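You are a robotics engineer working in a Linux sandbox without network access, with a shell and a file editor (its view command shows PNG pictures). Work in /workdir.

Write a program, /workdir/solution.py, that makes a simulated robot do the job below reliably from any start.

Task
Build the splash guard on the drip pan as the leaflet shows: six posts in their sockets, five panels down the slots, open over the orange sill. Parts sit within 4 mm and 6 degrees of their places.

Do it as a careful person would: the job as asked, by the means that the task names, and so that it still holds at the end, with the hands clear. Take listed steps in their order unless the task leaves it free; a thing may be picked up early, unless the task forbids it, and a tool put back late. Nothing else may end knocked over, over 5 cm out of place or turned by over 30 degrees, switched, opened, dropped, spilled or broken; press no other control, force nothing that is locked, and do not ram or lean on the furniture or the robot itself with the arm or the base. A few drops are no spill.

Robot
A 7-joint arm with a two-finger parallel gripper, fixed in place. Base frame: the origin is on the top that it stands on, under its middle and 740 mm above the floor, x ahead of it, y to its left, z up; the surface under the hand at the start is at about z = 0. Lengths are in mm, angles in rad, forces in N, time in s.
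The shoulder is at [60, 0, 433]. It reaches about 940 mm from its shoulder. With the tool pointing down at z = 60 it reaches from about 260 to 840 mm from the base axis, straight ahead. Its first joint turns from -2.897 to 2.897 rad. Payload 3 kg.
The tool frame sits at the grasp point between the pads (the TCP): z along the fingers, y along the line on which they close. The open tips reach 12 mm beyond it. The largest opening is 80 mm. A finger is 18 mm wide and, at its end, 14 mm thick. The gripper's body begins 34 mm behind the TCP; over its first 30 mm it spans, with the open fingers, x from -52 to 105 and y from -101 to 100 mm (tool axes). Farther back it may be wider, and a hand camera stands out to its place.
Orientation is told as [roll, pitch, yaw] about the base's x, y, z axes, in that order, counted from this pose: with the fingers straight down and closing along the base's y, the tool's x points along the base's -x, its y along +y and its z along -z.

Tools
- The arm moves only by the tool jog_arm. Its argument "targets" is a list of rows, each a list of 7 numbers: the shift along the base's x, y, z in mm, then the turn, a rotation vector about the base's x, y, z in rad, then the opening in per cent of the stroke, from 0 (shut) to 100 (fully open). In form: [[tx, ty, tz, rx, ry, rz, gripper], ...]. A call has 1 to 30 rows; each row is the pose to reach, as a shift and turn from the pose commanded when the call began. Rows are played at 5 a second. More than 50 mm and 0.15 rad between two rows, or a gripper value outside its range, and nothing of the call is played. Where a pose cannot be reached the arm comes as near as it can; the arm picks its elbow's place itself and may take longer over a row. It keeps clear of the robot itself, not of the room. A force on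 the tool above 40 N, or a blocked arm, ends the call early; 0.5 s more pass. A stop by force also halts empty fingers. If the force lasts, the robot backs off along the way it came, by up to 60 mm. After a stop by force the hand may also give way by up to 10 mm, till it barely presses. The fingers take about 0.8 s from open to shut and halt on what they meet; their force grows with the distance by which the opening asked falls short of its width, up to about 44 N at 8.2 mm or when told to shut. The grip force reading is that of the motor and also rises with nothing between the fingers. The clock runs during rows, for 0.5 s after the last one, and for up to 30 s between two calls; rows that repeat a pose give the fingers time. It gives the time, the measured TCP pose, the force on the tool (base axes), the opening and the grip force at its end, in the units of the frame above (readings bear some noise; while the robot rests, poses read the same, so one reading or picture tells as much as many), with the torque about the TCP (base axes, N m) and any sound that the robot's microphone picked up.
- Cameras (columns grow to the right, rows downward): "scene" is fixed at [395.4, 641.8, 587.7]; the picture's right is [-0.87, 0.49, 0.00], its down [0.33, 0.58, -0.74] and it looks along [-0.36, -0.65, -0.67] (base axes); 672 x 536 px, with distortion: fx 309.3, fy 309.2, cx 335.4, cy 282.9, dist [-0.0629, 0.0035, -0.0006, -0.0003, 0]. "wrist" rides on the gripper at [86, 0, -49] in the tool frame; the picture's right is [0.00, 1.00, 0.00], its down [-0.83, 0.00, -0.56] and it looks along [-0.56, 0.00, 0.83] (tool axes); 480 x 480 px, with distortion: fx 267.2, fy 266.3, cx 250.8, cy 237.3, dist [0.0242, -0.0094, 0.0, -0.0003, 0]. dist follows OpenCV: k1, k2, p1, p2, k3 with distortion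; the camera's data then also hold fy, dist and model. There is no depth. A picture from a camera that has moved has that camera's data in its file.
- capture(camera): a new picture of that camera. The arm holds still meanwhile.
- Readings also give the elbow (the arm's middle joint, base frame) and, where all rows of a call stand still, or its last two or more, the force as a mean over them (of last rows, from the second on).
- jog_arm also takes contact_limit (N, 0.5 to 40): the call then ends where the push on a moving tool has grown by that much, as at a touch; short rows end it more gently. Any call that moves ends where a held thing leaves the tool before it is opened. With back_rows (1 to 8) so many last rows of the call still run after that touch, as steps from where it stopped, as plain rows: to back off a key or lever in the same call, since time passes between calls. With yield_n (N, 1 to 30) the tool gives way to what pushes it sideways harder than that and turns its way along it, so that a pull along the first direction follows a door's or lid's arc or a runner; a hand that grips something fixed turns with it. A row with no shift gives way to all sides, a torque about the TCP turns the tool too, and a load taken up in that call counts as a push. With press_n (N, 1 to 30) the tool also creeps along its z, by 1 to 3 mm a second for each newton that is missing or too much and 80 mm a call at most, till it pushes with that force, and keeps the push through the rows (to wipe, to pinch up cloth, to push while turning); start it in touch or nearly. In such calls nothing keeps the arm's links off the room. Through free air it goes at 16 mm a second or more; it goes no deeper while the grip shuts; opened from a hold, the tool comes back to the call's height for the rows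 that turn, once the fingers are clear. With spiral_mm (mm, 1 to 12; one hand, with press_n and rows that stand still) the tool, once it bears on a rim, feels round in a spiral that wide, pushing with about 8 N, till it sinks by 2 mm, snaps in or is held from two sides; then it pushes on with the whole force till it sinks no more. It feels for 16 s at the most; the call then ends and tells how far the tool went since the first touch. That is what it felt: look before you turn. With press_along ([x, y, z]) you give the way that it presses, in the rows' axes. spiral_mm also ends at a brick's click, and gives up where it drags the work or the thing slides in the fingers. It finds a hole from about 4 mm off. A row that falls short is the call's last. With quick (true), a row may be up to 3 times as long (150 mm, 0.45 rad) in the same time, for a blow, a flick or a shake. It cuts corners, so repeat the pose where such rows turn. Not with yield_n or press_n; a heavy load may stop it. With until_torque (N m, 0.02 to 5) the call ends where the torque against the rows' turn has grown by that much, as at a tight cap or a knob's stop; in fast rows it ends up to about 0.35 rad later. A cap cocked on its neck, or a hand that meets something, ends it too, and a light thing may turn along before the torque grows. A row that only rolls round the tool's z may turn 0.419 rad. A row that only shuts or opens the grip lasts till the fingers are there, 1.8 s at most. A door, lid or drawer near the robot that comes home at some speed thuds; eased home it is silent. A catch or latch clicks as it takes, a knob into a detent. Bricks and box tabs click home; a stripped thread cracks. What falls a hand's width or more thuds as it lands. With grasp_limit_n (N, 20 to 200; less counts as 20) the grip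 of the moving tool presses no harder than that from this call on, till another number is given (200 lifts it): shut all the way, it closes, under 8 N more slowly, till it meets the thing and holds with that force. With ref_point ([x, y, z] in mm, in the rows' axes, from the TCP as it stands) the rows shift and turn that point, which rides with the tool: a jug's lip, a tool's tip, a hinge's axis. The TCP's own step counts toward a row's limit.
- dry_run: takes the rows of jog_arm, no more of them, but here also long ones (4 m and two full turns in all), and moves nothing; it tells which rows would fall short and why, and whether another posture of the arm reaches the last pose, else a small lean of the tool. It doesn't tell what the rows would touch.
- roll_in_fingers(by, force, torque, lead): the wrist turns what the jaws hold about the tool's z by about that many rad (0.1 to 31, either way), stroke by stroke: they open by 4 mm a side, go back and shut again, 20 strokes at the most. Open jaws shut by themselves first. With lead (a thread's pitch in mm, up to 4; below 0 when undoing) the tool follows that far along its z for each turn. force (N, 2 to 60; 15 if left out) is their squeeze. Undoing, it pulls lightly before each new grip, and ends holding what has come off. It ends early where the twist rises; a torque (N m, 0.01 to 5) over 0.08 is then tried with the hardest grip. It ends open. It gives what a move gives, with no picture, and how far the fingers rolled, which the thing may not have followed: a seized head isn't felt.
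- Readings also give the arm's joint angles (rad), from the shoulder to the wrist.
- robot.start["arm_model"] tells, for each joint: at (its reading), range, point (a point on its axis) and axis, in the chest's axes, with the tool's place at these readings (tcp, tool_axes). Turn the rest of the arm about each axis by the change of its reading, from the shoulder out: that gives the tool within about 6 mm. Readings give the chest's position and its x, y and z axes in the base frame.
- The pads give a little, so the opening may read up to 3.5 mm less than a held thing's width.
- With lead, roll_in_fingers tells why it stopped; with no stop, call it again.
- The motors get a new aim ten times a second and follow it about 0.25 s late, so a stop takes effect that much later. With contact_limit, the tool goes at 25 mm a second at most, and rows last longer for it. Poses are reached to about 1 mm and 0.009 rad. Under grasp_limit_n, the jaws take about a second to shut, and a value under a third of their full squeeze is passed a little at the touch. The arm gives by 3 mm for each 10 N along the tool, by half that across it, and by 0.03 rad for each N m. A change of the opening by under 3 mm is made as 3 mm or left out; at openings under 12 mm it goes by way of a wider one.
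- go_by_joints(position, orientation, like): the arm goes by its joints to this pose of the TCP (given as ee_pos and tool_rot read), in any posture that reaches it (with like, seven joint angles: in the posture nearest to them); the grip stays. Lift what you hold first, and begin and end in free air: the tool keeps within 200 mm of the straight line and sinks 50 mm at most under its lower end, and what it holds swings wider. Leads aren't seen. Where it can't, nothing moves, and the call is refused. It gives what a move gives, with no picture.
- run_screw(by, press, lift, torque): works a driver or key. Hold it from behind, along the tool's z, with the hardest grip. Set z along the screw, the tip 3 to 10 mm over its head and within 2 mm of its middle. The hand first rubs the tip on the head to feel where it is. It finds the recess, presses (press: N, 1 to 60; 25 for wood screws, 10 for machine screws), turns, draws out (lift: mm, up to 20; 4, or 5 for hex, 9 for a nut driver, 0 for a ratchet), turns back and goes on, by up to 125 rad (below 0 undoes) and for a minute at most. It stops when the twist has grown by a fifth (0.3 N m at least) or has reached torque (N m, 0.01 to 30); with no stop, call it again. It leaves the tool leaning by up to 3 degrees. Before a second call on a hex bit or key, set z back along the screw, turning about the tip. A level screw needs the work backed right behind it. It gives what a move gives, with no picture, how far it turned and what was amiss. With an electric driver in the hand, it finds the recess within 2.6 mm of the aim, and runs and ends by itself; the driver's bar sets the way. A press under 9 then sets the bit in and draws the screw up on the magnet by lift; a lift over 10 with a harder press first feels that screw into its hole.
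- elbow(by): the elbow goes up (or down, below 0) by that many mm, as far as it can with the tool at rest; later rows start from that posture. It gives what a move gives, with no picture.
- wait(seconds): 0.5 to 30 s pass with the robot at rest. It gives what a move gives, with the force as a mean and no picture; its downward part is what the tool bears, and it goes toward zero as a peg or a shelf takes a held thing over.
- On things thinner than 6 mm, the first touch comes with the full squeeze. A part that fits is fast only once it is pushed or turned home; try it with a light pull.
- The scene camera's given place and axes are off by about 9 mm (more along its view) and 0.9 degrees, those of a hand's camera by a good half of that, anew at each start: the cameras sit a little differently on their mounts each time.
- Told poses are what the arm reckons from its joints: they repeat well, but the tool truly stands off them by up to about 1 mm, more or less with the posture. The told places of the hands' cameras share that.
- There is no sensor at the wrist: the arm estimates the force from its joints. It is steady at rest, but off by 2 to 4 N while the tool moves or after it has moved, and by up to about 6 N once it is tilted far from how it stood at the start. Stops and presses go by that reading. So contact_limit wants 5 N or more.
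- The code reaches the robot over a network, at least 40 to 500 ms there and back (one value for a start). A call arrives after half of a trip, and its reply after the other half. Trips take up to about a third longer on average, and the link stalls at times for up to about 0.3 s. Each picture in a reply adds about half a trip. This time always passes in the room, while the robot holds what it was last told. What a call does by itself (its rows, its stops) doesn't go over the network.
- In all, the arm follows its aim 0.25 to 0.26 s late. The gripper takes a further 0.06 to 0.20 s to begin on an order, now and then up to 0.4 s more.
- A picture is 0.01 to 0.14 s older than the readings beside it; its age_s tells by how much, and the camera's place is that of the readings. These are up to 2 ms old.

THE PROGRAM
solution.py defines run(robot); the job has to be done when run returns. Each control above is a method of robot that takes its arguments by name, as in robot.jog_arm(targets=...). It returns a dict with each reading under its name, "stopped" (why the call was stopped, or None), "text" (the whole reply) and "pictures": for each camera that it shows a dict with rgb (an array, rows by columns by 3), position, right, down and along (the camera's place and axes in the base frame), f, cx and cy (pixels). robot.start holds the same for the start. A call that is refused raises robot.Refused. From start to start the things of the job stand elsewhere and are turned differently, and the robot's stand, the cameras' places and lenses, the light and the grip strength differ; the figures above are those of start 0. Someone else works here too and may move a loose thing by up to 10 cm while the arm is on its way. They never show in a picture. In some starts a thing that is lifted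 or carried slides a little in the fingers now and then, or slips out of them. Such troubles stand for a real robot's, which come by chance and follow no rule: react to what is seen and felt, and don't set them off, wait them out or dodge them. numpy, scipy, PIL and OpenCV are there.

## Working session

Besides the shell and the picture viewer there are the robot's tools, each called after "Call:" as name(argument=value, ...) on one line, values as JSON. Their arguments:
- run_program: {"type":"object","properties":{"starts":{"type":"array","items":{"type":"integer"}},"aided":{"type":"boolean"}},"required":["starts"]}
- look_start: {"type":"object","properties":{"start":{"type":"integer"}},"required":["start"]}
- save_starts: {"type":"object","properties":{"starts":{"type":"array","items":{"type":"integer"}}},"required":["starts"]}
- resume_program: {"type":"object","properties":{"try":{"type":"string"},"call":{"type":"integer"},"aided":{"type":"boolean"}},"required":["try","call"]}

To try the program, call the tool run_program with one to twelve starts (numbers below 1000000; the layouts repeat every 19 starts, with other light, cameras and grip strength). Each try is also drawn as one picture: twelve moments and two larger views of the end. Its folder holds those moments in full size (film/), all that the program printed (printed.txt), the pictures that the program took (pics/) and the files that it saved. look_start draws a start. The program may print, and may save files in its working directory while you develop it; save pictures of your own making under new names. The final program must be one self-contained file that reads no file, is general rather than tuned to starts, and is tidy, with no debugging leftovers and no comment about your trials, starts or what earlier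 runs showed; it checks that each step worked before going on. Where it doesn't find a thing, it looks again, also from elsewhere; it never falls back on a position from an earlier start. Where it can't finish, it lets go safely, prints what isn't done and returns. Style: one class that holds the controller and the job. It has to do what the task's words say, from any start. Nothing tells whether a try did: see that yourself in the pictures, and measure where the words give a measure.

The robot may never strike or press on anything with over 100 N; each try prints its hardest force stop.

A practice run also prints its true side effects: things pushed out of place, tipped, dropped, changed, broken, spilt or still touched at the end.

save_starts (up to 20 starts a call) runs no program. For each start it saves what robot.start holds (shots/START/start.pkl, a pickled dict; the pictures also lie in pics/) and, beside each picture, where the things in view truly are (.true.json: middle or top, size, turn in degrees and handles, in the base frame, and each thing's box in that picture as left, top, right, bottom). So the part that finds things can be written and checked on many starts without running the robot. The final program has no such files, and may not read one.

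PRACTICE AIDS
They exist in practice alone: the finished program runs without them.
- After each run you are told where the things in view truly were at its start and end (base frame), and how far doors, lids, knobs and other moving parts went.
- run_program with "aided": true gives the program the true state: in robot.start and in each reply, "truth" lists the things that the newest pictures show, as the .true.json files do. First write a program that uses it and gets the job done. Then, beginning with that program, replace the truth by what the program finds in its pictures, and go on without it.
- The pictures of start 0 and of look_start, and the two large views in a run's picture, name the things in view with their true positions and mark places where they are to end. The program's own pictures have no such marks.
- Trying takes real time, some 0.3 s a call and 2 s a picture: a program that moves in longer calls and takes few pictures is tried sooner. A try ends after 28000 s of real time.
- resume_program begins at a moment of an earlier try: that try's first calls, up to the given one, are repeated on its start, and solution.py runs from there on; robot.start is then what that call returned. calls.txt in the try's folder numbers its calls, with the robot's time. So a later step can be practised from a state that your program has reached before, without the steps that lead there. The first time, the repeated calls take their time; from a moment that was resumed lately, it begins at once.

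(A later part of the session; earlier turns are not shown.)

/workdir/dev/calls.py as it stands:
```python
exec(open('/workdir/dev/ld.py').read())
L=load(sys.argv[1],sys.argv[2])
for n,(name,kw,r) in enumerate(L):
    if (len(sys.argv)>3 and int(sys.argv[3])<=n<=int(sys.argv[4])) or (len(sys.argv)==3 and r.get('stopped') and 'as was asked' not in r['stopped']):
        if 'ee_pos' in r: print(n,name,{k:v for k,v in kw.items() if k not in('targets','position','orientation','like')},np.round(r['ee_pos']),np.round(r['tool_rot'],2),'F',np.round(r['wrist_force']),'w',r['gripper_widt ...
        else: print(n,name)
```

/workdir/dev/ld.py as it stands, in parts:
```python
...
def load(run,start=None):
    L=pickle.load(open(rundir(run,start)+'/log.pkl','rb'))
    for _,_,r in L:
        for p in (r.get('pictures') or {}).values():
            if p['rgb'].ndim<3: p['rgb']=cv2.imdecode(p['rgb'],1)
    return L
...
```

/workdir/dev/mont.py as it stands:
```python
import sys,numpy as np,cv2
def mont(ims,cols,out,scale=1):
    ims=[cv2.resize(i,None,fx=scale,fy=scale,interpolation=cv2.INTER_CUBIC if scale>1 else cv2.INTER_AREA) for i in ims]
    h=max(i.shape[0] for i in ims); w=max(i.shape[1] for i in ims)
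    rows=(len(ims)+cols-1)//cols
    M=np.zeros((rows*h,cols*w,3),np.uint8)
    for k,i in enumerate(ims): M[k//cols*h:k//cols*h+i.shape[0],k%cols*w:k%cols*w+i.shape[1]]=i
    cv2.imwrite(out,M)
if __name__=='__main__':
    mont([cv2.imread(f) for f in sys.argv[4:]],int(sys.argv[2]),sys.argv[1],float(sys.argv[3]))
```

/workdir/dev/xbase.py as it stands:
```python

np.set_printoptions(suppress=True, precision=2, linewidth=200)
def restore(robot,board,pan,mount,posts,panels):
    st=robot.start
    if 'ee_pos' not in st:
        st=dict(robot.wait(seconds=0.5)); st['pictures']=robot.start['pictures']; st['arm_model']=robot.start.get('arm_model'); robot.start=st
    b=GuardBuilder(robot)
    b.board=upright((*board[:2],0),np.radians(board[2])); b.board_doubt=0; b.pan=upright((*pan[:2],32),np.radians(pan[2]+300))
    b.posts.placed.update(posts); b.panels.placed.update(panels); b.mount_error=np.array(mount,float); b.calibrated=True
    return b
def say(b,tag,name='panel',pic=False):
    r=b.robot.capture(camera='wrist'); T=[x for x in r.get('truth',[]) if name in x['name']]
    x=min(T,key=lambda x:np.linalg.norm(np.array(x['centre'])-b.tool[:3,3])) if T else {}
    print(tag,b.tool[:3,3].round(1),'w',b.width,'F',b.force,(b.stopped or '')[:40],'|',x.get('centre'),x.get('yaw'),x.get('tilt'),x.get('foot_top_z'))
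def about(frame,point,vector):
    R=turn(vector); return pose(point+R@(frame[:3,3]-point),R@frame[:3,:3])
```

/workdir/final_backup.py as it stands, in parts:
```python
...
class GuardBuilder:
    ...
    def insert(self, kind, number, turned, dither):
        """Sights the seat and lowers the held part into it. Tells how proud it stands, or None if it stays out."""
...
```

Call:
run_program(starts=[1000,1001,1002,1003,1004,1005,1006,1007,1008,1009])

```text
start 1000: the program ran to its end; ended at 361 s after 245 calls; force stops 0; side effects: none; picture: runs/062_start1000/film.png
truly, at the start (base frame, mm): hexagonal drip pan middle [494.0, 64.0, 27.0], turned 33.0 degrees; slotted corner post middle [755.0, 380.0, 60.0], turned -135.0 degrees; slotted corner post middle [709.0, 334.0, 60.0], turned -110.0 degrees; slotted corner post middle [663.0, 288.0, 60.0], turned -85.0 degrees; slotted corner post middle [819.0, 317.0, 60.0], turned -60.0 degrees; slotted corner post middle [773.0, 271.0, 60.0], turned -35.0 degrees; slotted corner post middle [727.0, 225.0, 60.0], turned -10.0 degrees; guard panel middle [246.0, -58.0, 48.0], turned -135.0 degrees; guard panel middle [280.0, -92.0, 48.0], turned -135.0 degrees; guard panel middle [314.0, -126.0, 48.0], turned -135.0 degrees; guard panel middle [348.0, -160.0, 48.0], turned -135.0 degrees; guard panel middle [382.0, -194.0, 48.0], turned -135.0 degrees
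truly, at the end (base frame, mm): hexagonal drip pan middle [494.0, 64.0, 27.0], turned 33.0 degrees; slotted corner post middle [488.0, 199.0, 66.0], turned -147.0 degrees; slotted corner post middle [608.0, 137.0, 66.0], turned -87.0 degrees; slotted corner post middle [615.0, 2.0, 66.0], turned -147.0 degrees; slotted corner post middle [374.0, 126.0, 66.0], turned 153.0 degrees; slotted corner post middle [381.0, -9.0, 66.0], turned -147.0 degrees; slotted corner post middle [500.0, -71.0, 66.0], turned -87.0 degrees; guard panel middle [431.0, 162.0, 72.0], turned -147.0 degrees; guard panel middle [549.0, 168.0, 72.0], turned -27.0 degrees; guard panel middle [377.0, 58.0, 72.0], turned -87.0 degrees; guard panel middle [440.0, -39.0, 72.0], turned 153.0 degrees; guard panel middle [612.0, 68.0, 72.0], turned -87.0 degrees; splash guard kit board middle [529.0, 83.0, 14.0], turned -135.0 degrees; splash guard leaflet middle [718.0, -106.0, 133.0], turned -135.0 degrees
Setback: stopped in row 4: the held thing left the tool; the commanded pose is now the measured one.
The splash guard is built.

start 1001: the program ran to its end; ended at 384 s after 245 calls; force stops 0; side effects: none; picture: runs/062_start1001/film.png
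truly, at the start (base frame, mm): hexagonal drip pan middle [497.0, 153.0, 27.0], turned 52.0 degrees; slotted corner post middle [755.0, 380.0, 60.0], turned -135.0 degrees; slotted corner post middle [709.0, 334.0, 60.0], turned -110.0 degrees; slotted corner post middle [663.0, 288.0, 60.0], turned -85.0 degrees; slotted corner post middle [819.0, 317.0, 60.0], turned -60.0 degrees; slotted corner post middle [773.0, 271.0, 60.0], turned -35.0 degrees; slotted corner post middle [727.0, 225.0, 60.0], turned -10.0 degrees; guard panel middle [246.0, -58.0, 48.0], turned -135.0 degrees; guard panel middle [280.0, -92.0, 48.0], turned -135.0 degrees; guard panel middle [314.0, -126.0, 48.0], turned -135.0 degrees; guard panel middle [348.0, -160.0, 48.0], turned -135.0 degrees; guard panel middle [382.0, -194.0, 48.0], turned -135.0 degrees; splash guard leaflet middle [718.0, -106.0, 133.0], turned -135.0 degrees; splash guard kit board middle [529.0, 83.0, 14.0], turned -135.0 degrees
truly, at the end (base frame, mm): hexagonal drip pan middle [497.0, 153.0, 27.0], turned 52.0 degrees; slotted corner post middle [364.0, 172.0, 66.0], turned 52.0 degrees; slotted corner post middle [414.0, 47.0, 66.0], turned -128.0 degrees; slotted corner post middle [547.0, 27.0, 66.0], turned 172.0 degrees; slotted corner post middle [447.0, 279.0, 66.0], turned -128.0 degrees; slotted corner post middle [581.0, 259.0, 66.0], turned -68.0 degrees; slotted corner post middle [631.0, 134.0, 66.0], turned -8.0 degrees; guard panel middle [406.0, 226.0, 72.0], turned -128.0 degrees; guard panel middle [514.0, 269.0, 72.0], turned -8.0 degrees; guard panel middle [389.0, 109.0, 72.0], turned -68.0 degrees; guard panel middle [606.0, 196.0, 72.0], turned -68.0 degrees; guard panel middle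 [481.0, 37.0, 72.0], turned -8.0 degrees; splash guard kit board middle [529.0, 83.0, 14.0], turned -135.0 degrees; splash guard leaflet middle [718.0, -106.0, 133.0], turned -135.0 degrees
Setback: the held thing left the tool; the commanded pose is now the measured one.
The splash guard is built.

start 1002: the program ran to its end; ended at 427 s after 251 calls; force stops 0; side effects: none; picture: runs/062_start1002/film.png
truly, at the start (base frame, mm): hexagonal drip pan middle [384.0, 73.0, 27.0], turned -54.0 degrees; slotted corner post middle [685.0, 310.0, 60.0], turned -135.0 degrees; slotted corner post middle [639.0, 264.0, 60.0], turned -110.0 degrees; slotted corner post middle [593.0, 218.0, 60.0], turned -85.0 degrees; slotted corner post middle [748.0, 246.0, 60.0], turned -60.0 degrees; slotted corner post middle [702.0, 200.0, 60.0], turned -35.0 degrees; slotted corner post middle [656.0, 154.0, 60.0], turned -10.0 degrees; guard panel middle [175.0, -129.0, 48.0], turned -135.0 degrees; guard panel middle [209.0, -163.0, 48.0], turned -135.0 degrees; guard panel middle [243.0, -197.0, 48.0], turned -135.0 degrees; guard panel middle [277.0, -231.0, 48.0], turned -135.0 degrees; guard panel middle [311.0, -265.0, 48.0], turned -135.0 degrees; splash guard kit board middle [458.0, 13.0, 14.0], turned -135.0 degrees; splash guard leaflet middle [647.0, -177.0, 133.0], turned -135.0 degrees
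truly, at the end (base frame, mm): hexagonal drip pan middle [384.0, 73.0, 27.0], turned -54.0 degrees; slotted corner post middle [250.0, 60.0, 66.0], turned 66.0 degrees; slotted corner post middle [328.0, -50.0, 66.0], turned 126.0 degrees; slotted corner post middle [463.0, -37.0, 66.0], turned -174.0 degrees; slotted corner post middle [305.0, 183.0, 66.0], turned -114.0 degrees; slotted corner post middle [440.0, 196.0, 66.0], turned -55.0 degrees; slotted corner post middle [518.0, 86.0, 66.0], turned 6.0 degrees; guard panel middle [374.0, 189.0, 72.0], turned -174.0 degrees; guard panel middle [479.0, 141.0, 72.0], turned -54.0 degrees; guard panel middle [277.0, 120.0, 72.0], turned -114.0 degrees; guard panel middle [395.0, -43.0, 72.0], turned -174.0 degrees; guard panel middle [490.0, 24.0, 72.0], turned -114.0 degrees; splash guard kit board middle [458.0, 13.0, 14.0], turned -135.0 degrees
The splash guard is built.

start 1003: the program ran to its end; ended at 359 s after 242 calls; force stops 0; side effects: none; picture: runs/062_start1003/film.png
truly, at the start (base frame, mm): hexagonal drip pan middle [486.0, 165.0, 27.0], turned 123.0 degrees; slotted corner post middle [755.0, 380.0, 60.0], turned -135.0 degrees; slotted corner post middle [709.0, 335.0, 60.0], turned -110.0 degrees; slotted corner post middle [663.0, 289.0, 60.0], turned -85.0 degrees; slotted corner post middle [819.0, 317.0, 60.0], turned -60.0 degrees; slotted corner post middle [773.0, 271.0, 60.0], turned -35.0 degrees; slotted corner post middle [727.0, 225.0, 60.0], turned -10.0 degrees; guard panel middle [246.0, -58.0, 48.0], turned -135.0 degrees; guard panel middle [280.0, -92.0, 48.0], turned -135.0 degrees; guard panel middle [314.0, -126.0, 48.0], turned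 -135.0 degrees; guard panel middle [348.0, -160.0, 48.0], turned -135.0 degrees; guard panel middle [382.0, -194.0, 48.0], turned -135.0 degrees
truly, at the end (base frame, mm): hexagonal drip pan middle [487.0, 166.0, 27.0], turned 123.0 degrees; slotted corner post middle [352.0, 160.0, 66.0], turned 63.0 degrees; slotted corner post middle [425.0, 46.0, 66.0], turned -118.0 degrees; slotted corner post middle [560.0, 53.0, 66.0], turned -177.0 degrees; slotted corner post middle [414.0, 280.0, 66.0], turned -117.0 degrees; slotted corner post middle [549.0, 286.0, 66.0], turned -57.0 degrees; slotted corner post middle [621.0, 173.0, 66.0], turned 3.0 degrees; guard panel middle [383.0, 221.0, 72.0], turned -117.0 degrees; guard panel middle [481.0, 284.0, 72.0], turned 3.0 degrees; guard panel middle [388.0, 104.0, 72.0], turned -57.0 degrees; guard panel middle [492.0, 50.0, 72.0], turned 3.0 degrees; guard panel middle [591.0, 114.0, 72.0], turned -117.0 degrees; splash guard kit board middle [529.0, 83.0, 14.0], turned -135.0 degrees; splash guard leaflet middle [718.0, -106.0, 133.0], turned -135.0 degrees
Setback: stopped in row 4: the held thing left the tool; the commanded pose is now the measured one.
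The splash guard is built.

start 1004: the program ran to its end; ended at 329 s after 233 calls; force stops 0; side effects: none; picture: runs/062_start1004/film.png
truly, at the start (base frame, mm): hexagonal drip pan middle [433.0, -197.0, 27.0], turned 87.0 degrees; slotted corner post middle [803.0, -265.0, 60.0], turned 180.0 degrees; slotted corner post middle [738.0, -265.0, 60.0], turned -155.0 degrees; slotted corner post middle [673.0, -265.0, 60.0], turned -130.0 degrees; slotted corner post middle [803.0, -355.0, 60.0], turned -105.0 degrees; slotted corner post middle [738.0, -355.0, 60.0], turned -80.0 degrees; slotted corner post middle [673.0, -355.0, 60.0], turned -55.0 degrees; guard panel middle [133.0, -215.0, 48.0], turned 180.0 degrees; guard panel middle [133.0, -263.0, 48.0], turned 180.0 degrees; guard panel middle [133.0, -311.0, 48.0], turned 180.0 degrees; guard panel middle [133.0, -359.0, 48.0], turned 180.0 degrees; guard panel middle [133.0, -407.0, 48.0], turned 180.0 degrees; splash guard leaflet middle [433.0, -583.0, 133.0], turned 180.0 degrees; splash guard kit board middle [433.0, -315.0, 14.0], turned 180.0 degrees
truly, at the end (base frame, mm): hexagonal drip pan middle [433.0, -196.0, 27.0], turned 88.0 degrees; slotted corner post middle [319.0, -124.0, 66.0], turned 28.0 degrees; slotted corner post middle [313.0, -259.0, 66.0], turned -152.0 degrees; slotted corner post middle [427.0, -332.0, 66.0], turned 148.0 degrees; slotted corner post middle [439.0, -62.0, 66.0], turned 87.0 degrees; slotted corner post middle [553.0, -134.0, 66.0], turned -92.0 degrees; slotted corner post middle [547.0, -269.0, 66.0], turned -32.0 degrees; guard panel middle [496.0, -98.0, 72.0], turned -32.0 degrees; guard panel middle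 [380.0, -93.0, 72.0], turned -152.0 degrees; guard panel middle [316.0, -191.0, 72.0], turned -93.0 degrees; guard panel middle [371.0, -296.0, 72.0], turned -33.0 degrees; guard panel middle [487.0, -300.0, 72.0], turned -152.0 degrees; splash guard kit board middle [433.0, -315.0, 14.0], turned 180.0 degrees; splash guard leaflet middle [433.0, -583.0, 133.0], turned 180.0 degrees
The splash guard is built.

start 1005: the program ran to its end; ended at 365 s after 228 calls; force stops 0; side effects: none; picture: runs/062_start1005/film.png
truly, at the start (base frame, mm): hexagonal drip pan middle [479.0, 174.0, 27.0], turned -67.0 degrees; slotted corner post middle [755.0, 380.0, 60.0], turned -135.0 degrees; slotted corner post middle [709.0, 334.0, 60.0], turned -110.0 degrees; slotted corner post middle [663.0, 288.0, 60.0], turned -85.0 degrees; slotted corner post middle [819.0, 317.0, 60.0], turned -60.0 degrees; slotted corner post middle [773.0, 271.0, 60.0], turned -35.0 degrees; slotted corner post middle [727.0, 225.0, 60.0], turned -10.0 degrees; guard panel middle [246.0, -58.0, 48.0], turned -135.0 degrees; guard panel middle [280.0, -92.0, 48.0], turned -135.0 degrees; guard panel middle [314.0, -126.0, 48.0], turned -135.0 degrees; guard panel middle [348.0, -160.0, 48.0], turned -135.0 degrees; guard panel middle [382.0, -194.0, 48.0], turned -135.0 degrees; splash guard leaflet middle [718.0, -106.0, 133.0], turned -135.0 degrees; splash guard kit board middle [529.0, 83.0, 14.0], turned -135.0 degrees
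truly, at the end (base frame, mm): hexagonal drip pan middle [480.0, 174.0, 27.0], turned -67.0 degrees; slotted corner post middle [346.0, 191.0, 66.0], turned 53.0 degrees; slotted corner post middle [398.0, 66.0, 66.0], turned 113.0 degrees; slotted corner post middle [533.0, 50.0, 66.0], turned 173.0 degrees; slotted corner post middle [427.0, 299.0, 66.0], turned -127.0 degrees; slotted corner post middle [561.0, 282.0, 66.0], turned -67.0 degrees; slotted corner post middle [614.0, 158.0, 66.0], turned -7.0 degrees; guard panel middle [386.0, 245.0, 72.0], turned -127.0 degrees; guard panel middle [495.0, 290.0, 72.0], turned -7.0 degrees; guard panel middle [587.0, 220.0, 72.0], turned -67.0 degrees; guard panel middle [467.0, 58.0, 72.0], turned -7.0 degrees; guard panel middle [574.0, 104.0, 72.0], turned -127.0 degrees; splash guard kit board middle [529.0, 83.0, 14.0], turned -135.0 degrees; splash guard leaflet middle [718.0, -106.0, 133.0], turned -135.0 degrees
The splash guard is built.

start 1006: the program ran to its end; ended at 374 s after 230 calls; force stops 0; side effects: none; picture: runs/062_start1006/film.png
truly, at the start (base frame, mm): hexagonal drip pan middle [451.0, -285.0, 27.0], turned 110.0 degrees; slotted corner post middle [788.0, -262.0, 60.0], turned -180.0 degrees; slotted corner post middle [723.0, -262.0, 60.0], turned -155.0 degrees; slotted corner post middle [658.0, -262.0, 60.0], turned -130.0 degrees; slotted corner post middle [788.0, -352.0, 60.0], turned -105.0 degrees; slotted corner post middle [723.0, -352.0, 60.0], turned -80.0 degrees; slotted corner post middle [658.0, -352.0, 60.0], turned -55.0 degrees; guard panel middle [118.0, -214.0, 48.0], turned -180.0 degrees; guard panel middle [118.0, -262.0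, 48.0], turned -180.0 degrees; guard panel middle [118.0, -310.0, 48.0], turned -180.0 degrees; guard panel middle [118.0, -358.0, 48.0], turned -180.0 degrees; guard panel middle [118.0, -406.0, 48.0], turned -180.0 degrees; splash guard kit board middle [418.0, -313.0, 14.0], turned -180.0 degrees
truly, at the end (base frame, mm): hexagonal drip pan middle [452.0, -286.0, 27.0], turned 110.0 degrees; slotted corner post middle [539.0, -183.0, 66.0], turned 170.0 degrees; slotted corner post middle [585.0, -310.0, 66.0], turned -130.0 degrees; slotted corner post middle [498.0, -413.0, 66.0], turned 170.0 degrees; slotted corner post middle [406.0, -159.0, 66.0], turned 110.0 degrees; slotted corner post middle [319.0, -262.0, 66.0], turned -70.0 degrees; slotted corner post middle [365.0, -389.0, 66.0], turned -130.0 degrees; guard panel middle [474.0, -172.0, 72.0], turned 170.0 degrees; guard panel middle [363.0, -211.0, 72.0], turned -130.0 degrees; guard panel middle [343.0, -327.0, 72.0], turned -70.0 degrees; guard panel middle [541.0, -362.0, 72.0], turned -130.0 degrees; guard panel middle [433.0, -402.0, 72.0], turned 170.0 degrees; splash guard kit board middle [418.0, -313.0, 14.0], turned -180.0 degrees; splash guard leaflet middle [433.0, -583.0, 133.0], turned 180.0 degrees
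The splash guard is built.

start 1007: the program ran to its end; ended at 359 s after 230 calls; force stops 0; side effects: none; picture: runs/062_start1007/film.png
truly, at the start (base frame, mm): hexagonal drip pan middle [407.0, -234.0, 27.0], turned -12.0 degrees; slotted corner post middle [803.0, -265.0, 60.0], turned 180.0 degrees; slotted corner post middle [738.0, -265.0, 60.0], turned -155.0 degrees; slotted corner post middle [673.0, -265.0, 60.0], turned -130.0 degrees; slotted corner post middle [803.0, -355.0, 60.0], turned -105.0 degrees; slotted corner post middle [738.0, -355.0, 60.0], turned -80.0 degrees; slotted corner post middle [673.0, -355.0, 60.0], turned -55.0 degrees; guard panel middle [133.0, -215.0, 48.0], turned 180.0 degrees; guard panel middle [133.0, -263.0, 48.0], turned 180.0 degrees; guard panel middle [133.0, -311.0, 48.0], turned 180.0 degrees; guard panel middle [133.0, -359.0, 48.0], turned 180.0 degrees; guard panel middle [133.0, -407.0, 48.0], turned 180.0 degrees; splash guard kit board middle [433.0, -315.0, 14.0], turned 180.0 degrees
truly, at the end (base frame, mm): hexagonal drip pan middle [408.0, -234.0, 27.0], turned -12.0 degrees; slotted corner post middle [497.0, -132.0, 66.0], turned 169.0 degrees; slotted corner post middle [540.0, -261.0, 66.0], turned -132.0 degrees; slotted corner post middle [451.0, -362.0, 66.0], turned 168.0 degrees; slotted corner post middle [365.0, -105.0, 66.0], turned 108.0 degrees; slotted corner post middle [275.0, -207.0, 66.0], turned 170.0 degrees; slotted corner post middle [318.0, -335.0, 66.0], turned -131.0 degrees; guard panel middle [431.0, -119.0, 72.0], turned -12.0 degrees; guard panel middle [519.0, -196.0, 72.0], turned -71.0 degrees; guard panel middle [320.0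, -155.0, 72.0], turned -131.0 degrees; guard panel middle [296.0, -270.0, 72.0], turned 108.0 degrees; guard panel middle [496.0, -311.0, 72.0], turned -132.0 degrees; splash guard kit board middle [433.0, -315.0, 14.0], turned 180.0 degrees; splash guard leaflet middle [433.0, -583.0, 133.0], turned 180.0 degrees
The splash guard is built.

start 1008: the program ran to its end; ended at 343 s after 240 calls; force stops 0; side effects: none; picture: runs/062_start1008/film.png
truly, at the start (base frame, mm): hexagonal drip pan middle [335.0, -214.0, 27.0], turned -20.0 degrees; slotted corner post middle [703.0, -265.0, 60.0], turned 180.0 degrees; slotted corner post middle [638.0, -265.0, 60.0], turned -155.0 degrees; slotted corner post middle [573.0, -265.0, 60.0], turned -130.0 degrees; slotted corner post middle [703.0, -355.0, 60.0], turned -105.0 degrees; slotted corner post middle [638.0, -355.0, 60.0], turned -80.0 degrees; slotted corner post middle [573.0, -355.0, 60.0], turned -55.0 degrees; guard panel middle [33.0, -215.0, 48.0], turned 180.0 degrees; guard panel middle [33.0, -263.0, 48.0], turned 180.0 degrees; guard panel middle [33.0, -311.0, 48.0], turned 180.0 degrees; guard panel middle [33.0, -359.0, 48.0], turned 180.0 degrees; guard panel middle [33.0, -407.0, 48.0], turned 180.0 degrees; splash guard kit board middle [333.0, -315.0, 14.0], turned 180.0 degrees
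truly, at the end (base frame, mm): hexagonal drip pan middle [335.0, -214.0, 27.0], turned -20.0 degrees; slotted corner post middle [439.0, -127.0, 66.0], turned 160.0 degrees; slotted corner post middle [463.0, -260.0, 66.0], turned -140.0 degrees; slotted corner post middle [359.0, -346.0, 66.0], turned 160.0 degrees; slotted corner post middle [312.0, -80.0, 66.0], turned 100.0 degrees; slotted corner post middle [209.0, -168.0, 66.0], turned 160.0 degrees; slotted corner post middle [232.0, -300.0, 66.0], turned -140.0 degrees; guard panel middle [451.0, -192.0, 72.0], turned -80.0 degrees; guard panel middle [376.0, -104.0, 72.0], turned -20.0 degrees; guard panel middle [261.0, -124.0, 72.0], turned -140.0 degrees; guard panel middle [221.0, -234.0, 72.0], turned 100.0 degrees; guard panel middle [411.0, -303.0, 72.0], turned -140.0 degrees; splash guard kit board middle [333.0, -315.0, 14.0], turned 180.0 degrees
The splash guard is built.

start 1009: the program ran to its end; ended at 459 s after 273 calls; force stops 0; side effects: none; picture: runs/062_start1009/film.png
truly, at the start (base frame, mm): hexagonal drip pan middle [361.0, -56.0, 27.0], turned -59.0 degrees; slotted corner post middle [614.0, 239.0, 60.0], turned -135.0 degrees; slotted corner post middle [568.0, 193.0, 60.0], turned -110.0 degrees; slotted corner post middle [522.0, 147.0, 60.0], turned -85.0 degrees; slotted corner post middle [677.0, 175.0, 60.0], turned -60.0 degrees; slotted corner post middle [631.0, 129.0, 60.0], turned -35.0 degrees; slotted corner post middle [585.0, 83.0, 60.0], turned -10.0 degrees; guard panel middle [105.0, -199.0, 48.0], turned -135.0 degrees; guard panel middle [139.0, -233.0, 48.0], turned -135.0 degrees; guard panel middle [172.0, -267.0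, 48.0], turned -135.0 degrees; guard panel middle [206.0, -301.0, 48.0], turned -135.0 degrees; guard panel middle [240.0, -335.0, 48.0], turned -135.0 degrees; splash guard leaflet middle [577.0, -247.0, 133.0], turned -135.0 degrees; splash guard kit board middle [387.0, -58.0, 14.0], turned -135.0 degrees
truly, at the end (base frame, mm): hexagonal drip pan middle [362.0, -55.0, 27.0], turned -58.0 degrees; slotted corner post middle [227.0, -59.0, 66.0], turned 61.0 degrees; slotted corner post middle [298.0, -174.0, 66.0], turned 2.0 degrees; slotted corner post middle [433.0, -170.0, 66.0], turned -179.0 degrees; slotted corner post middle [292.0, 60.0, 66.0], turned -118.0 degrees; slotted corner post middle [426.0, 64.0, 66.0], turned -58.0 degrees; slotted corner post middle [497.0, -51.0, 66.0], turned -118.0 degrees; guard panel middle [462.0, 6.0, 72.0], turned -58.0 degrees; guard panel middle [360.0, 62.0, 72.0], turned 1.0 degrees; guard panel middle [259.0, 1.0, 72.0], turned 61.0 degrees; guard panel middle [365.0, -172.0, 72.0], turned 2.0 degrees; guard panel middle [466.0, -110.0, 72.0], turned -119.0 degrees; splash guard kit board middle [387.0, -58.0, 14.0], turned -135.0 degrees; splash guard leaflet middle [577.0, -247.0, 133.0], turned -135.0 degrees
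Setback: stopped in row 3: the held thing left the tool; the commanded pose is now the measured one.
The splash guard is built.
```

```bash
cd /workdir; ls runs/062_start1000 runs/062_start1000/film; cat runs/062_start1001/printed.txt; grep -n "left the tool" -B2 -A3 runs/062_start100*/calls.txt | cut -c1-220 | head -40
```

```text
runs/062_start1000:
calls.txt
film
film.png
pics
printed.txt
solution.py

runs/062_start1000/film:
00_0s.png
01_19s.png
02_36s.png
03_58s.png
04_82s.png
05_108s.png
06_128s.png
07_162s.png
08_204s.png
09_254s.png
10_300s.png
11_361s.png
Setback: the held thing left the tool; the commanded pose is now the measured one.
The splash guard is built.
```

View /workdir/runs/062_start1001/film.png

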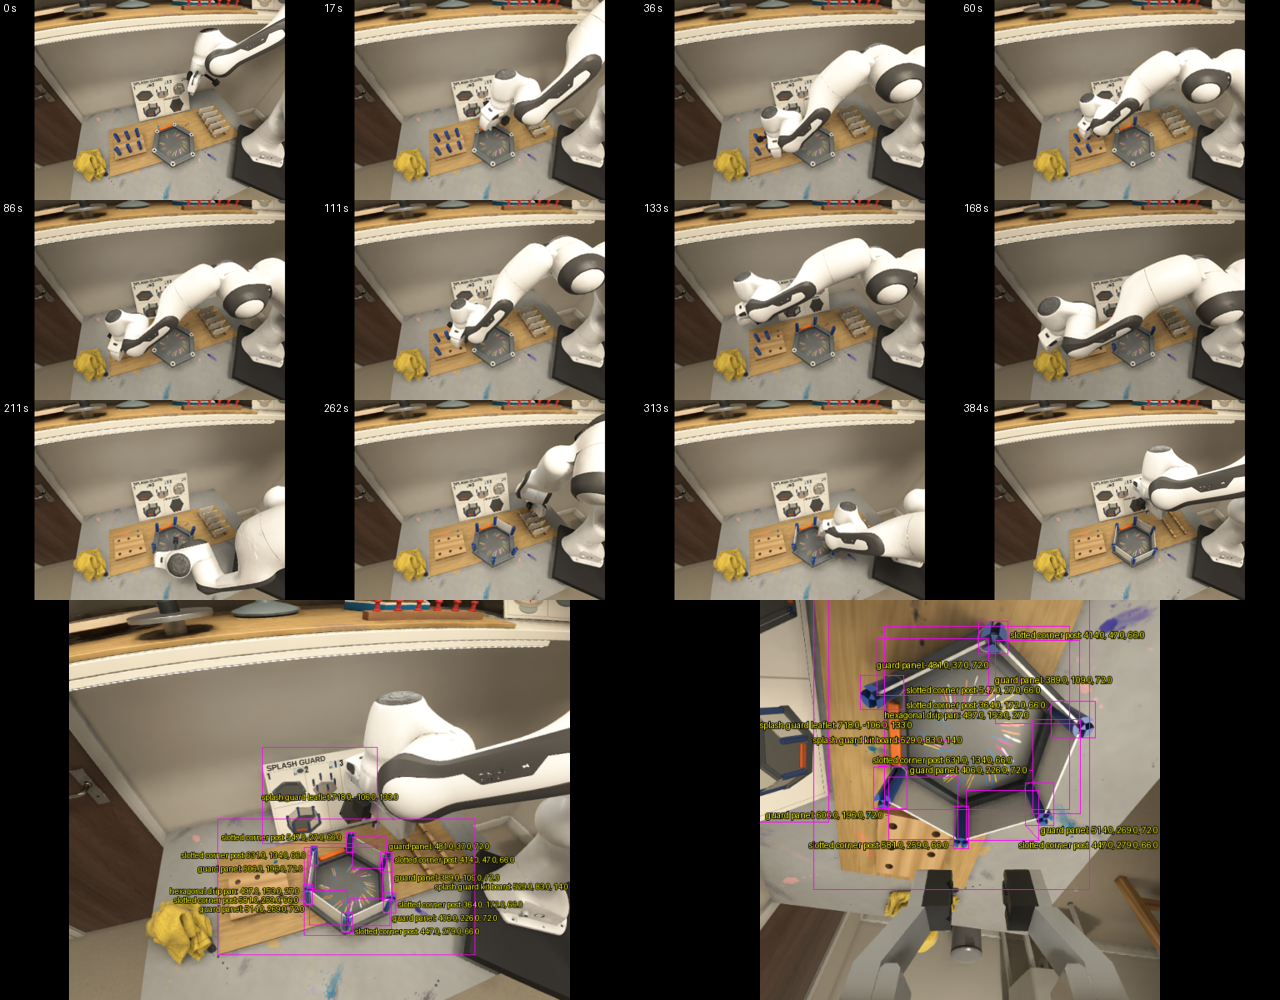

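```bash
cd /workdir && cat > dev/check.py <<'E'
"""stdin: per line 'start panx pany panyaw | x y z yaw ... (6 posts, 5 panels)'"""
import sys,numpy as np
for l in sys.stdin:
    if not l.strip(): continue
    a,b=l.split('|'); s,px,py,yw=map(float,a.split()); P=np.array(b.replace(';',' ').split(),float).reshape(-1,4)
    ang=yw+300+60*np.arange(6); S=px+1j*py+135*np.exp(1j*np.radians(ang)); M=(S[:-1]+S[1:])/2
    out=[]
    for parts,seats,yaws,sym,z in ((P[:6],S,ang,120,66),(P[6:],M,ang[:-1]+120,180,72)):
        D=np.abs((parts[:,0]+1j*parts[:,1])[:,None]-seats); k=D.argmin(1)
        out.append(f"{len(set(k))} seats, {np.hypot(D.min(1),parts[:,2]-z).max():.1f} mm, {np.abs((parts[:,3]-yaws[k]+sym/2)%sym-sym/2).max():.0f} deg")
    print(int(s),'posts:',out[0],'| panels:',out[1])
E
python3 dev/check.py <<'E'
1000 494 64 33|488 199 66 -147;608 137 66 -87;615 2 66 -147;374 126 66 153;381 -9 66 -147;500 -71 66 -87;431 162 72 -147;549 168 72 -27;377 58 72 -87;440 -39 72 153;612 68 72 -87
1001 497 153 52|364 172 66 52;414 47 66 -128;547 27 66 172;447 279 66 -128;581 259 66 -68;631 134 66 -8;406 226 72 -128;514 269 72 -8;389 109 72 -68;606 196 72 -68;481 37 72 -8
1002 384 73 -54|250 60 66 66;328 -50 66 126;463 -37 66 -174;305 183 66 -114;440 196 66 -55;518 86 66 6;374 189 72 -174;479 141 72 -54;277 120 72 -114;395 -43 72 -174;490 24 72 -114
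1003 487 166 123|352 160 66 63;425 46 66 -118;560 53 66 -177;414 280 66 -117;549 286 66 -57;621 173 66 3;383 221 72 -117;481 284 72 3;388 104 72 -57;492 50 72 3;591 114 72 -117
1004 433 -196 88|319 -124 66 28;313 -259 66 -152;427 -332 66 148;439 -62 66 87;553 -134 66 -92;547 -269 66 -32;496 -98 72 -32;380 -93 72 -152;316 -191 72 -93;371 -296 72 -33;487 -300 72 -152
1005 480 174 -67|346 191 66 53;398 66 66 113;533 50 66 173;427 299 66 -127;561 282 66 -67;614 158 66 -7;386 245 72 -127;495 290 72 -7;587 220 72 -67;467 58 72 -7;574 104 72 -127
1006 452 -286 110|539 -183 66 170;585 -310 66 -130;498 -413 66 170;406 -159 66 110;319 -262 66 -70;365 -389 66 -130;474 -172 72 170;363 -211 72 -130;343 -327 72 -70;541 -362 72 -130;433 -402 72 170
1007 408 -234 -12|497 -132 66 169;540 -261 66 -132;451 -362 66 168;365 -105 66 108;275 -207 66 170;318 -335 66 -131;431 -119 72 -12;519 -196 72 -71;320 -155 72 -131;296 -270 72 108;496 -311 72 -132
1008 335 -214 -20|439 -127 66 160;463 -260 66 -140;359 -346 66 160;312 -80 66 100;209 -168 66 160;232 -300 66 -140;451 -192 72 -80;376 -104 72 -20;261 -124 72 -140;221 -234 72 100;411 -303 72 -140
1009 362 -55 -58|227 -59 66 61;298 -174 66 2;433 -170 66 -179;292 60 66 -118;426 64 66 -58;497 -51 66 -118;462 6 72 -58;360 62 72 1;259 1 72 61;365 -172 72 2;466 -110 72 -119
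E
python3 - <<'E'
import glob,cv2,sys
sys.path.insert(0,'/workdir/dev')
from mont import mont
ims=[]
for s in range(1000,1010):
    f=sorted(glob.glob(f'/workdir/runs/062_start{s}/pics/*_wrist.png'),key=lambda p:int(p.split('/')[-1].split('_')[0]))[-1]
    i=cv2.imread(f); cv2.putText(i,str(s),(10,470),0,1,(0,0,255),2); ims.append(i)
mont(ims,5,'/tmp/m.png',0.62)
E
head -c 600 runs/062_start1000/calls.txt
```

```text
1000 posts: 6 seats, 1.1 mm, 0 deg | panels: 5 seats, 2.5 mm, 0 deg
1001 posts: 6 seats, 1.0 mm, 0 deg | panels: 5 seats, 1.5 mm, 0 deg
1002 posts: 6 seats, 1.1 mm, 1 deg | panels: 5 seats, 2.2 mm, 0 deg
1003 posts: 6 seats, 1.1 mm, 1 deg | panels: 5 seats, 1.9 mm, 0 deg
1004 posts: 6 seats, 1.7 mm, 1 deg | panels: 5 seats, 1.9 mm, 1 deg
1005 posts: 6 seats, 0.8 mm, 0 deg | panels: 5 seats, 1.2 mm, 0 deg
1006 posts: 6 seats, 0.6 mm, 0 deg | panels: 5 seats, 2.0 mm, 0 deg
1007 posts: 6 seats, 2.1 mm, 2 deg | panels: 5 seats, 1.9 mm, 1 deg
1008 posts: 6 seats, 1.2 mm, 0 deg | panels: 5 seats, 1.9 mm, 0 deg
1009 posts: 6 seats, 1.6 mm, 1 deg | panels: 5 seats, 2.1 mm, 1 deg
1 0.1 s capture
2 0.2 s capture
3 3.3 s go_by_joints
4 3.4 s capture
5 6.6 s go_by_joints
6 6.7 s capture
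7 8.2 s go_by_joints
8 8.3 s capture
9 10.7 s go_by_joints
10 10.8 s capture
11 13.3 s go_by_joints
12 13.4 s capture
13 15.9 s go_by_joints
14 16.0 s capture
15 19.0 s go_by_joints
16 20.9 s go_by_joints
17 20.9 s capture
18 25.1 s go_by_joints
19 25.2 s dry_run
20 26.6 s jog_arm
21 26.7 s capture
22 28.2 s jog_arm
23 30.6 s jog_arm
24 32.3 s jog_arm
25 34.1 s jog_arm
26 34.2 s capture
27 36.2 s go_by_joints
28 37.9 s go_by_joints
29 38.0 s dry_run
30 39.4 s jog_arm
31 39.5 s capture
32 4
```

View /tmp/m.png

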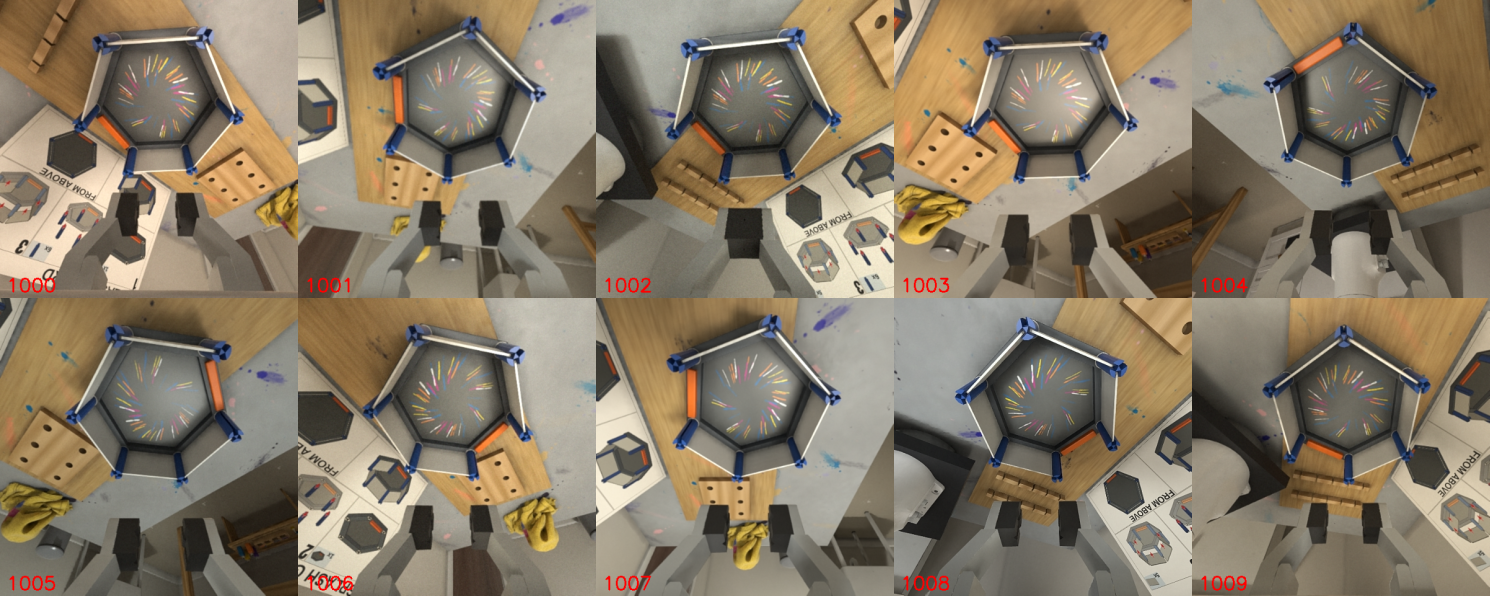

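```bash
cd /workdir && grep -v '^  #' runs/056_start133/printed.txt | tail -32 | cut -c1-170; grep -l '^drag@' runs/05*/printed.txt
```

```text
Setback: the panel is not in the fingers.
find_pan@310 [-0.2, 0.3, 0.0] [0.0, 0.0, 0.1]
inspect@312 {0, 1, 2, 3, 4, 5} {0, 1, 3, 4}
survey_rack@314 [[340.3, -88.9]]
search_fallen@321 n=3 ([212.5, -300.1, 25.4], [-0.1, 12.7, 0.1]) mark 1.00 truth ([212.0, -301.0, 24.0], 90, -180.0)
search_fallen@328 n=3 ([212.2, -300.0, 24.9], [0.2, -13.1, -179.7]) mark 1.00 truth ([212.0, -301.0, 24.0], 90, -180.0)
drag@335 w=0.0
survey_rack@337 [[340.3, -89.0]]
search_fallen@343 n=3 ([158.7, -342.9, 28.1], [0.9, -15.2, -0.2]) mark 0.90 truth ([156.0, -343.0, 26.0], 90, 180.0)
search_fallen@349 n=3 ([156.2, -341.5, 25.4], [-0.2, -14.2, -0.9]) mark 0.98 truth ([156.0, -343.0, 26.0], 90, 180.0)
drag@356 w=0.0
survey_rack@361 []
search_fallen@367 n=3 ([157.8, -344.3, 27.7], [-1.8, -14.4, -0.4]) mark 0.92 truth ([156.0, -345.0, 26.0], 90, 180.0)
search_fallen@373 n=3 ([157.9, -342.9, 26.7], [-0.4, 16.4, 179.6]) mark 0.95 truth ([156.0, -345.0, 26.0], 90, 180.0)
drag@381 w=0.0
survey_rack@383 [[340.3, -89.0]]
search_fallen@390 n=3 ([148.1, -340.3, 31.6], [0.8, -0.1, -179.4]) mark 1.00 truth ([148.0, -341.0, 30.0], 90, -179.0)
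search_fallen@396 n=3 ([148.5, -340.9, 30.6], [1.1, 0.2, 0.8]) mark 1.00 truth ([148.0, -341.0, 30.0], 90, -179.0)
sight_corners@399 2:[-1.6, -1.4] 3:[-1.3, -1.7]
fit_held@410 top [2.6, 0.3, -2.7] low [2.7, 0.3, -2.6] share 0.69 tilt 0 x -0
pinch@410 w=79.2
fit_held@416 top [0.1, 0.1, 0.0] low [0.1, 0.1, -0.2] share 0.65 tilt -14 x 3
insert@418 proud 41.3
lower@427 press 1.6
Setback: the panel is not seen in its seat.
find_pan@439 [-9.2, 6.3, 0.0] [0.0, 0.0, -0.2]
inspect@439 {0, 1, 2, 3, 4, 5} {0, 1, 2, 3, 4}
find_pan@441 [0.2, -0.1, 0.0] [0.0, 0.0, 0.0]
inspect@441 {0, 1, 2, 3, 4, 5} {0, 1, 2, 3, 4}
The splash guard is built.
cpu 222
                                                                                                                                                                          
runs/055_start118/printed.txt
runs/055_start119/printed.txt
runs/056_start131/printed.txt
runs/056_start133/printed.txt
```

```bash
cd /workdir && python3 dev/mk.py 56 133 312
```

```text
DROPS=[]
STOP=99
RESUME=((433.0, -315.0, 180.0),(408.0, -234.0, -12.0),[0.5592, -4.2509, -3.297, -0.0089, 0.0075, -0.0007],[0, 5, 1, 4, 2, 3],[0, 4, 3, 1])
```

Call:
resume_program(try="056_start133", call=312, aided=true)

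```text
start 133: the program ran to its end; ended at 800 s after 131 calls; force stops 2, the hardest at 40 N; side effects: none; picture: runs/063_start133/film.png
truly, at the start (base frame, mm): hexagonal drip pan middle [407.0, -234.0, 27.0], turned -12.0 degrees; slotted corner post middle [803.0, -265.0, 60.0], turned 180.0 degrees; slotted corner post middle [738.0, -265.0, 60.0], turned -155.0 degrees; slotted corner post middle [673.0, -265.0, 60.0], turned -130.0 degrees; slotted corner post middle [803.0, -355.0, 60.0], turned -105.0 degrees; slotted corner post middle [738.0, -355.0, 60.0], turned -80.0 degrees; slotted corner post middle [673.0, -355.0, 60.0], turned -55.0 degrees; guard panel middle [133.0, -215.0, 48.0], turned 180.0 degrees; guard panel middle [133.0, -263.0, 48.0], turned 180.0 degrees; guard panel middle [133.0, -311.0, 48.0], turned 180.0 degrees; guard panel middle [133.0, -359.0, 48.0], turned 180.0 degrees; guard panel middle [133.0, -407.0, 48.0], turned 180.0 degrees; splash guard leaflet middle [433.0, -583.0, 133.0], turned 180.0 degrees; splash guard kit board middle [433.0, -315.0, 14.0], turned 180.0 degrees
truly, at the end (base frame, mm): hexagonal drip pan middle [409.0, -228.0, 27.0], turned -12.0 degrees; slotted corner post middle [498.0, -127.0, 66.0], turned 168.0 degrees; slotted corner post middle [542.0, -255.0, 66.0], turned 108.0 degrees; slotted corner post middle [452.0, -356.0, 66.0], turned 168.0 degrees; slotted corner post middle [366.0, -99.0, 66.0], turned 108.0 degrees; slotted corner post middle [277.0, -201.0, 66.0], turned 168.0 degrees; slotted corner post middle [320.0, -329.0, 66.0], turned -132.0 degrees; guard panel middle [520.0, -192.0, 72.0], turned -71.0 degrees; guard panel middle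 [321.0, -151.0, 72.0], turned -131.0 degrees; guard panel middle [299.0, -264.0, 72.0], turned 109.0 degrees; guard panel middle [433.0, -113.0, 72.0], turned -12.0 degrees; guard panel middle [497.0, -305.0, 72.0], turned -132.0 degrees; splash guard kit board middle [433.0, -315.0, 14.0], turned 180.0 degrees; splash guard leaflet middle [433.0, -583.0, 133.0], turned 180.0 degrees
```

```bash
cd /workdir && grep -v '^  #' runs/063_start133/printed.txt | tail -40 | cut -c1-170; python3 dev/calls.py 63 133 | grep -A1 -B1 "press_n\|above 40" | cut -c1-250
```

```text
find_pan@3 [-1.6, 2.4, 0.0] [0.0, 0.0, 0.3]
inspect@5 {0, 1, 2, 3, 4, 5} {0, 1, 3, 4}
survey_rack@9 []
search_fallen@17 n=3 ([212.9, -300.4, 25.4], [0.1, 13.2, 0.1]) mark 1.00 truth ([212.0, -301.0, 24.0], 90, -180.0)
search_fallen@23 n=3 ([212.5, -300.4, 25.1], [-0.7, -13.3, -179.4]) mark 1.00 truth ([212.0, -301.0, 24.0], 90, -180.0)
drag@30 w=0.0
survey_rack@34 []
search_fallen@41 n=3 ([158.0, -345.1, 29.7], [-0.4, 13.0, -180.0]) mark 0.90 truth ([156.0, -345.0, 26.0], 90, 180.0)
search_fallen@47 n=3 ([158.1, -343.2, 26.0], [4.5, -15.2, -0.7]) mark 0.95 truth ([156.0, -345.0, 26.0], 90, 180.0)
drag@54 w=0.0
survey_rack@59 []
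search_fallen@65 n=3 ([158.3, -343.1, 28.3], [-0.4, -15.0, 1.5]) mark 0.99 truth ([158.0, -343.0, 26.0], 91, -178.0)
search_fallen@72 n=3 ([158.8, -342.4, 27.7], [0.2, 15.1, -179.1]) mark 0.98 truth ([158.0, -343.0, 26.0], 91, -178.0)
drag@79 w=0.0
survey_rack@84 []
search_fallen@90 n=3 ([145.1, -344.8, 30.3], [-0.7, -0.3, -0.3]) mark 1.00 truth ([146.0, -346.0, 30.0], 90, 180.0)
search_fallen@97 n=3 ([145.9, -344.6, 30.5], [0.1, 0.3, 0.4]) mark 1.00 truth ([146.0, -346.0, 30.0], 90, 180.0)
sight_corners@100 2:[-1.6, -1.1] 3:[-1.6, -1.7]
fit_held@111 top [1.4, -0.2, -3.0] low [1.7, -0.2, -2.9] share 0.76 tilt 0 x 0
pinch@111 w=79.2
fit_held@116 top [0.0, 0.3, 0.1] low [-0.1, 0.3, 0.0] share 0.66 tilt -78 x 1
insert@118 proud 41.0
lower@127 press 1.6
install@129 == panel 2
find_pan@131 [-6.6, 3.0, 0.0] [0.0, 0.0, -0.2]
inspect@131 {0, 1, 2, 3, 4, 5} {0, 1, 2, 3, 4}
The splash guard is built.
cpu 111
                                                                                                                                                                          
29 jog_arm {'press_n': 9, 'press_along': [0, 0, -1], 'contact_limit': 22} [ 154. -345.   41.] [ 0.   -0.    0.01] F [ 0.  0. -0.] w 2.0 elb [341. -96. 568.] stopped in row 23: the force on the tool passed its limit at
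76 jog_arm {'contact_limit': 6} [ 198. -341.   43.] [ 0.   0.  -0.5] F [-0.  1. -1.] w 0.0 elb [ 312. -118.  604.] stopped in row 7: the force on the tool passed its limit at 
```

```bash
cd /workdir && python3 dev/calls.py 63 133 26 31 | cut -c1-200; python3 dev/calls.py 63 133 50 55 | cut -c1-200; python3 dev/calls.py 63 133 74 80 | cut -c1-200; python3 - <<'E'
exec(open('/workdir/dev/ld.py').read())
L=load(63,133)
for n in (29,53,76): print(n,len(L[n][1]['targets']),L[n][2]['text'][:900],'\n')
E
```

```text
26 jog_arm {} [ 213. -300.   67.] [-0.    0.    0.01] F [ 0.  1. -0.] w 0.0 elb [330. -43. 612.] None
27 jog_arm {'contact_limit': 6} [ 213. -300.   39.] [-0.    0.    0.01] F [0. 0. 0.] w 0.0 elb [345. -51. 584.] stopped in row 9: the force on the tool changed by as much a
28 jog_arm {'contact_limit': 6} [ 213. -301.   39.] [-0.    0.    0.01] F [ 1.  0. -0.] w 0.0 elb [345. -51. 584.] stopped in row 2: the force on the tool changed by as much a
29 jog_arm {'press_n': 9, 'press_along': [0, 0, -1], 'contact_limit': 22} [ 154. -345.   41.] [ 0.   -0.    0.01] F [ 0.  0. -0.] w 2.0 elb [341. -96. 568.] stopped in row 23: the force on the tool pa
30 jog_arm {} [ 154. -345.  168.] [ 0.   -0.    0.01] F [ 1.  1. -2.] w 0.0 elb [275. -32. 677.] None
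31 go_by_joints {} [ 133. -335.  269.] [0.   0.   1.57] F [ 2. -0. -1.] w 0.0 elb [196.  50. 726.] None
50 jog_arm {} [ 197. -344.   64.] [ 0.    0.   -0.01] F [ 0. -1. -1.] w 0.0 elb [ 302. -110.  623.] None
51 jog_arm {'contact_limit': 6} [ 198. -344.   52.] [ 0.    0.   -0.02] F [ 1. -0. -1.] w 0.0 elb [ 308. -115.  612.] stopped in row 5: the force on the tool changed by as much a
52 jog_arm {'contact_limit': 6} [ 198. -344.   52.] [ 0.    0.   -0.01] F [ 1. -1.  0.] w 0.0 elb [ 308. -115.  612.] stopped in row 2: the force on the tool changed by as much a
53 jog_arm {'press_n': 9, 'press_along': [0, 0, -1], 'contact_limit': 22} [ 191. -334.   49.] [ 0.   -0.   -0.02] F [ 3. -0.  4.] w 0.0 elb [ 308. -116.  612.] None
54 jog_arm {} [ 190. -334.  174.] [ 0.    0.   -0.01] F [ 1.  0. -1.] w 0.0 elb [208. -51. 720.] None
55 go_by_joints {} [ 209. -300.  225.] [ 0.11 -0.28  0.84] F [ 2.  1. -1.] w 0.0 elb [  9. -77. 746.] None
74 dry_run
75 jog_arm {} [ 199. -342.   64.] [ 0.   0.  -0.5] F [-0. -1.  0.] w 0.0 elb [ 302. -110.  623.] None
76 jog_arm {'contact_limit': 6} [ 198. -341.   43.] [ 0.   0.  -0.5] F [-0.  1. -1.] w 0.0 elb [ 312. -118.  604.] stopped in row 7: the force on the tool passed its limit at 
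77 jog_arm {'contact_limit': 6} [ 198. -341.   43.] [ 0.   0.  -0.5] F [2. 1. 1.] w 0.0 elb [ 312. -118.  604.] stopped in row 2: the force on the tool changed by as much a
78 jog_arm {'press_n': 9, 'press_along': [0, 0, -1], 'contact_limit': 22} [ 186. -346.   43.] [ 0.  -0.  -0.5] F [ 4. -2.  7.] w 0.0 elb [ 310. -124.  603.] None
79 jog_arm {} [ 186. -345.  166.] [ 0.   0.  -0.5] F [ 0.  0. -1.] w 0.0 elb [222. -60. 710.] None
80 go_by_joints {} [ 204. -310.  228.] [ 0.16 -0.24  0.58] F [ 1.  0. -1.] w 0.0 elb [ 19. -73. 749.] None
29 27 time: 578.4
ee_pos: [153.9, -345.0, 41.3]
tool_rot: [0.0, -0.004, 0.006]
wrist_force: [0.5, 0.5, -0.2]
ft_torque: [-0.18, 0.01, 0.01]
gripper_width: 2.0
grip_force: 0.1
joint angles: [-0.131, 0.955, -0.787, 2.505, 1.777, 0.634, -2.489]
elbow: [341.1, -96.0, 567.9]
joints allow a turn about the tool's z of: [4.538, -1.222]
chest position: [-0.0, -0.1, 433.0]
chest axes: [[1.0, 0.0, 0.0], [0.0, 1.0, 0.0], [0.0, 0.0, 1.0]]
stops so far: 1, the hardest at 40 N
stopped in row 23: the force on the tool passed its limit at 40 N (the readings are from after the stop); the commanded pose is now the measured one 

53 5 time: 639.2
ee_pos: [191.2, -334.3, 49.2]
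tool_rot: [0.002, -0.004, -0.016]
wrist_force: [3.2, -0.2, 3.7]
ft_torque: [-0.03, -0.12, 0.0]
gripper_width: 0.0
grip_force: 0.0
joint angles: [-0.265, 0.773, -0.606, 2.506, 1.669, 0.414, -2.386]
elbow: [308.1, -116.0, 612.0]
joints allow a turn about the tool's z of: [4.363, -1.222]
chest position: [-0.0, -0.1, 433.0]
chest axes: [[1.0, 0.0, 0.0], [0.0, 1.0, -0.0001], [0.0, 0.0001, 1.0]]
stops so far: 1, the hardest at 40 N 

76 11 time: 702.7
ee_pos: [198.0, -341.3, 42.8]
tool_rot: [0.002, 0.0, -0.504]
wrist_force: [-0.1, 0.8, -1.0]
ft_torque: [0.01, -0.14, 0.05]
gripper_width: 0.0
grip_force: 0.0
joint angles: [-0.271, 0.801, -0.597, 2.473, 1.656, 0.417, -1.873]
elbow: [312.0, -118.1, 604.0]
joints allow a turn about the tool's z of: [3.84, -1.745]
chest position: [-0.0, -0.1, 433.0]
chest axes: [[1.0, 0.0, 0.0], [0.0, 1.0, 0.0], [0.0, 0.0, 1.0]]
stops so far: 2, the hardest at 40 N
stopped in row 7: the force on the tool passed its limit at 40 N (the readings are from after the stop); the commanded pose is now the measured one 
```

```bash
cd /workdir && cat src/*.py > solution.py && cmp solution.py runs/062_start1000/solution.py && echo same
```

```text
same
```

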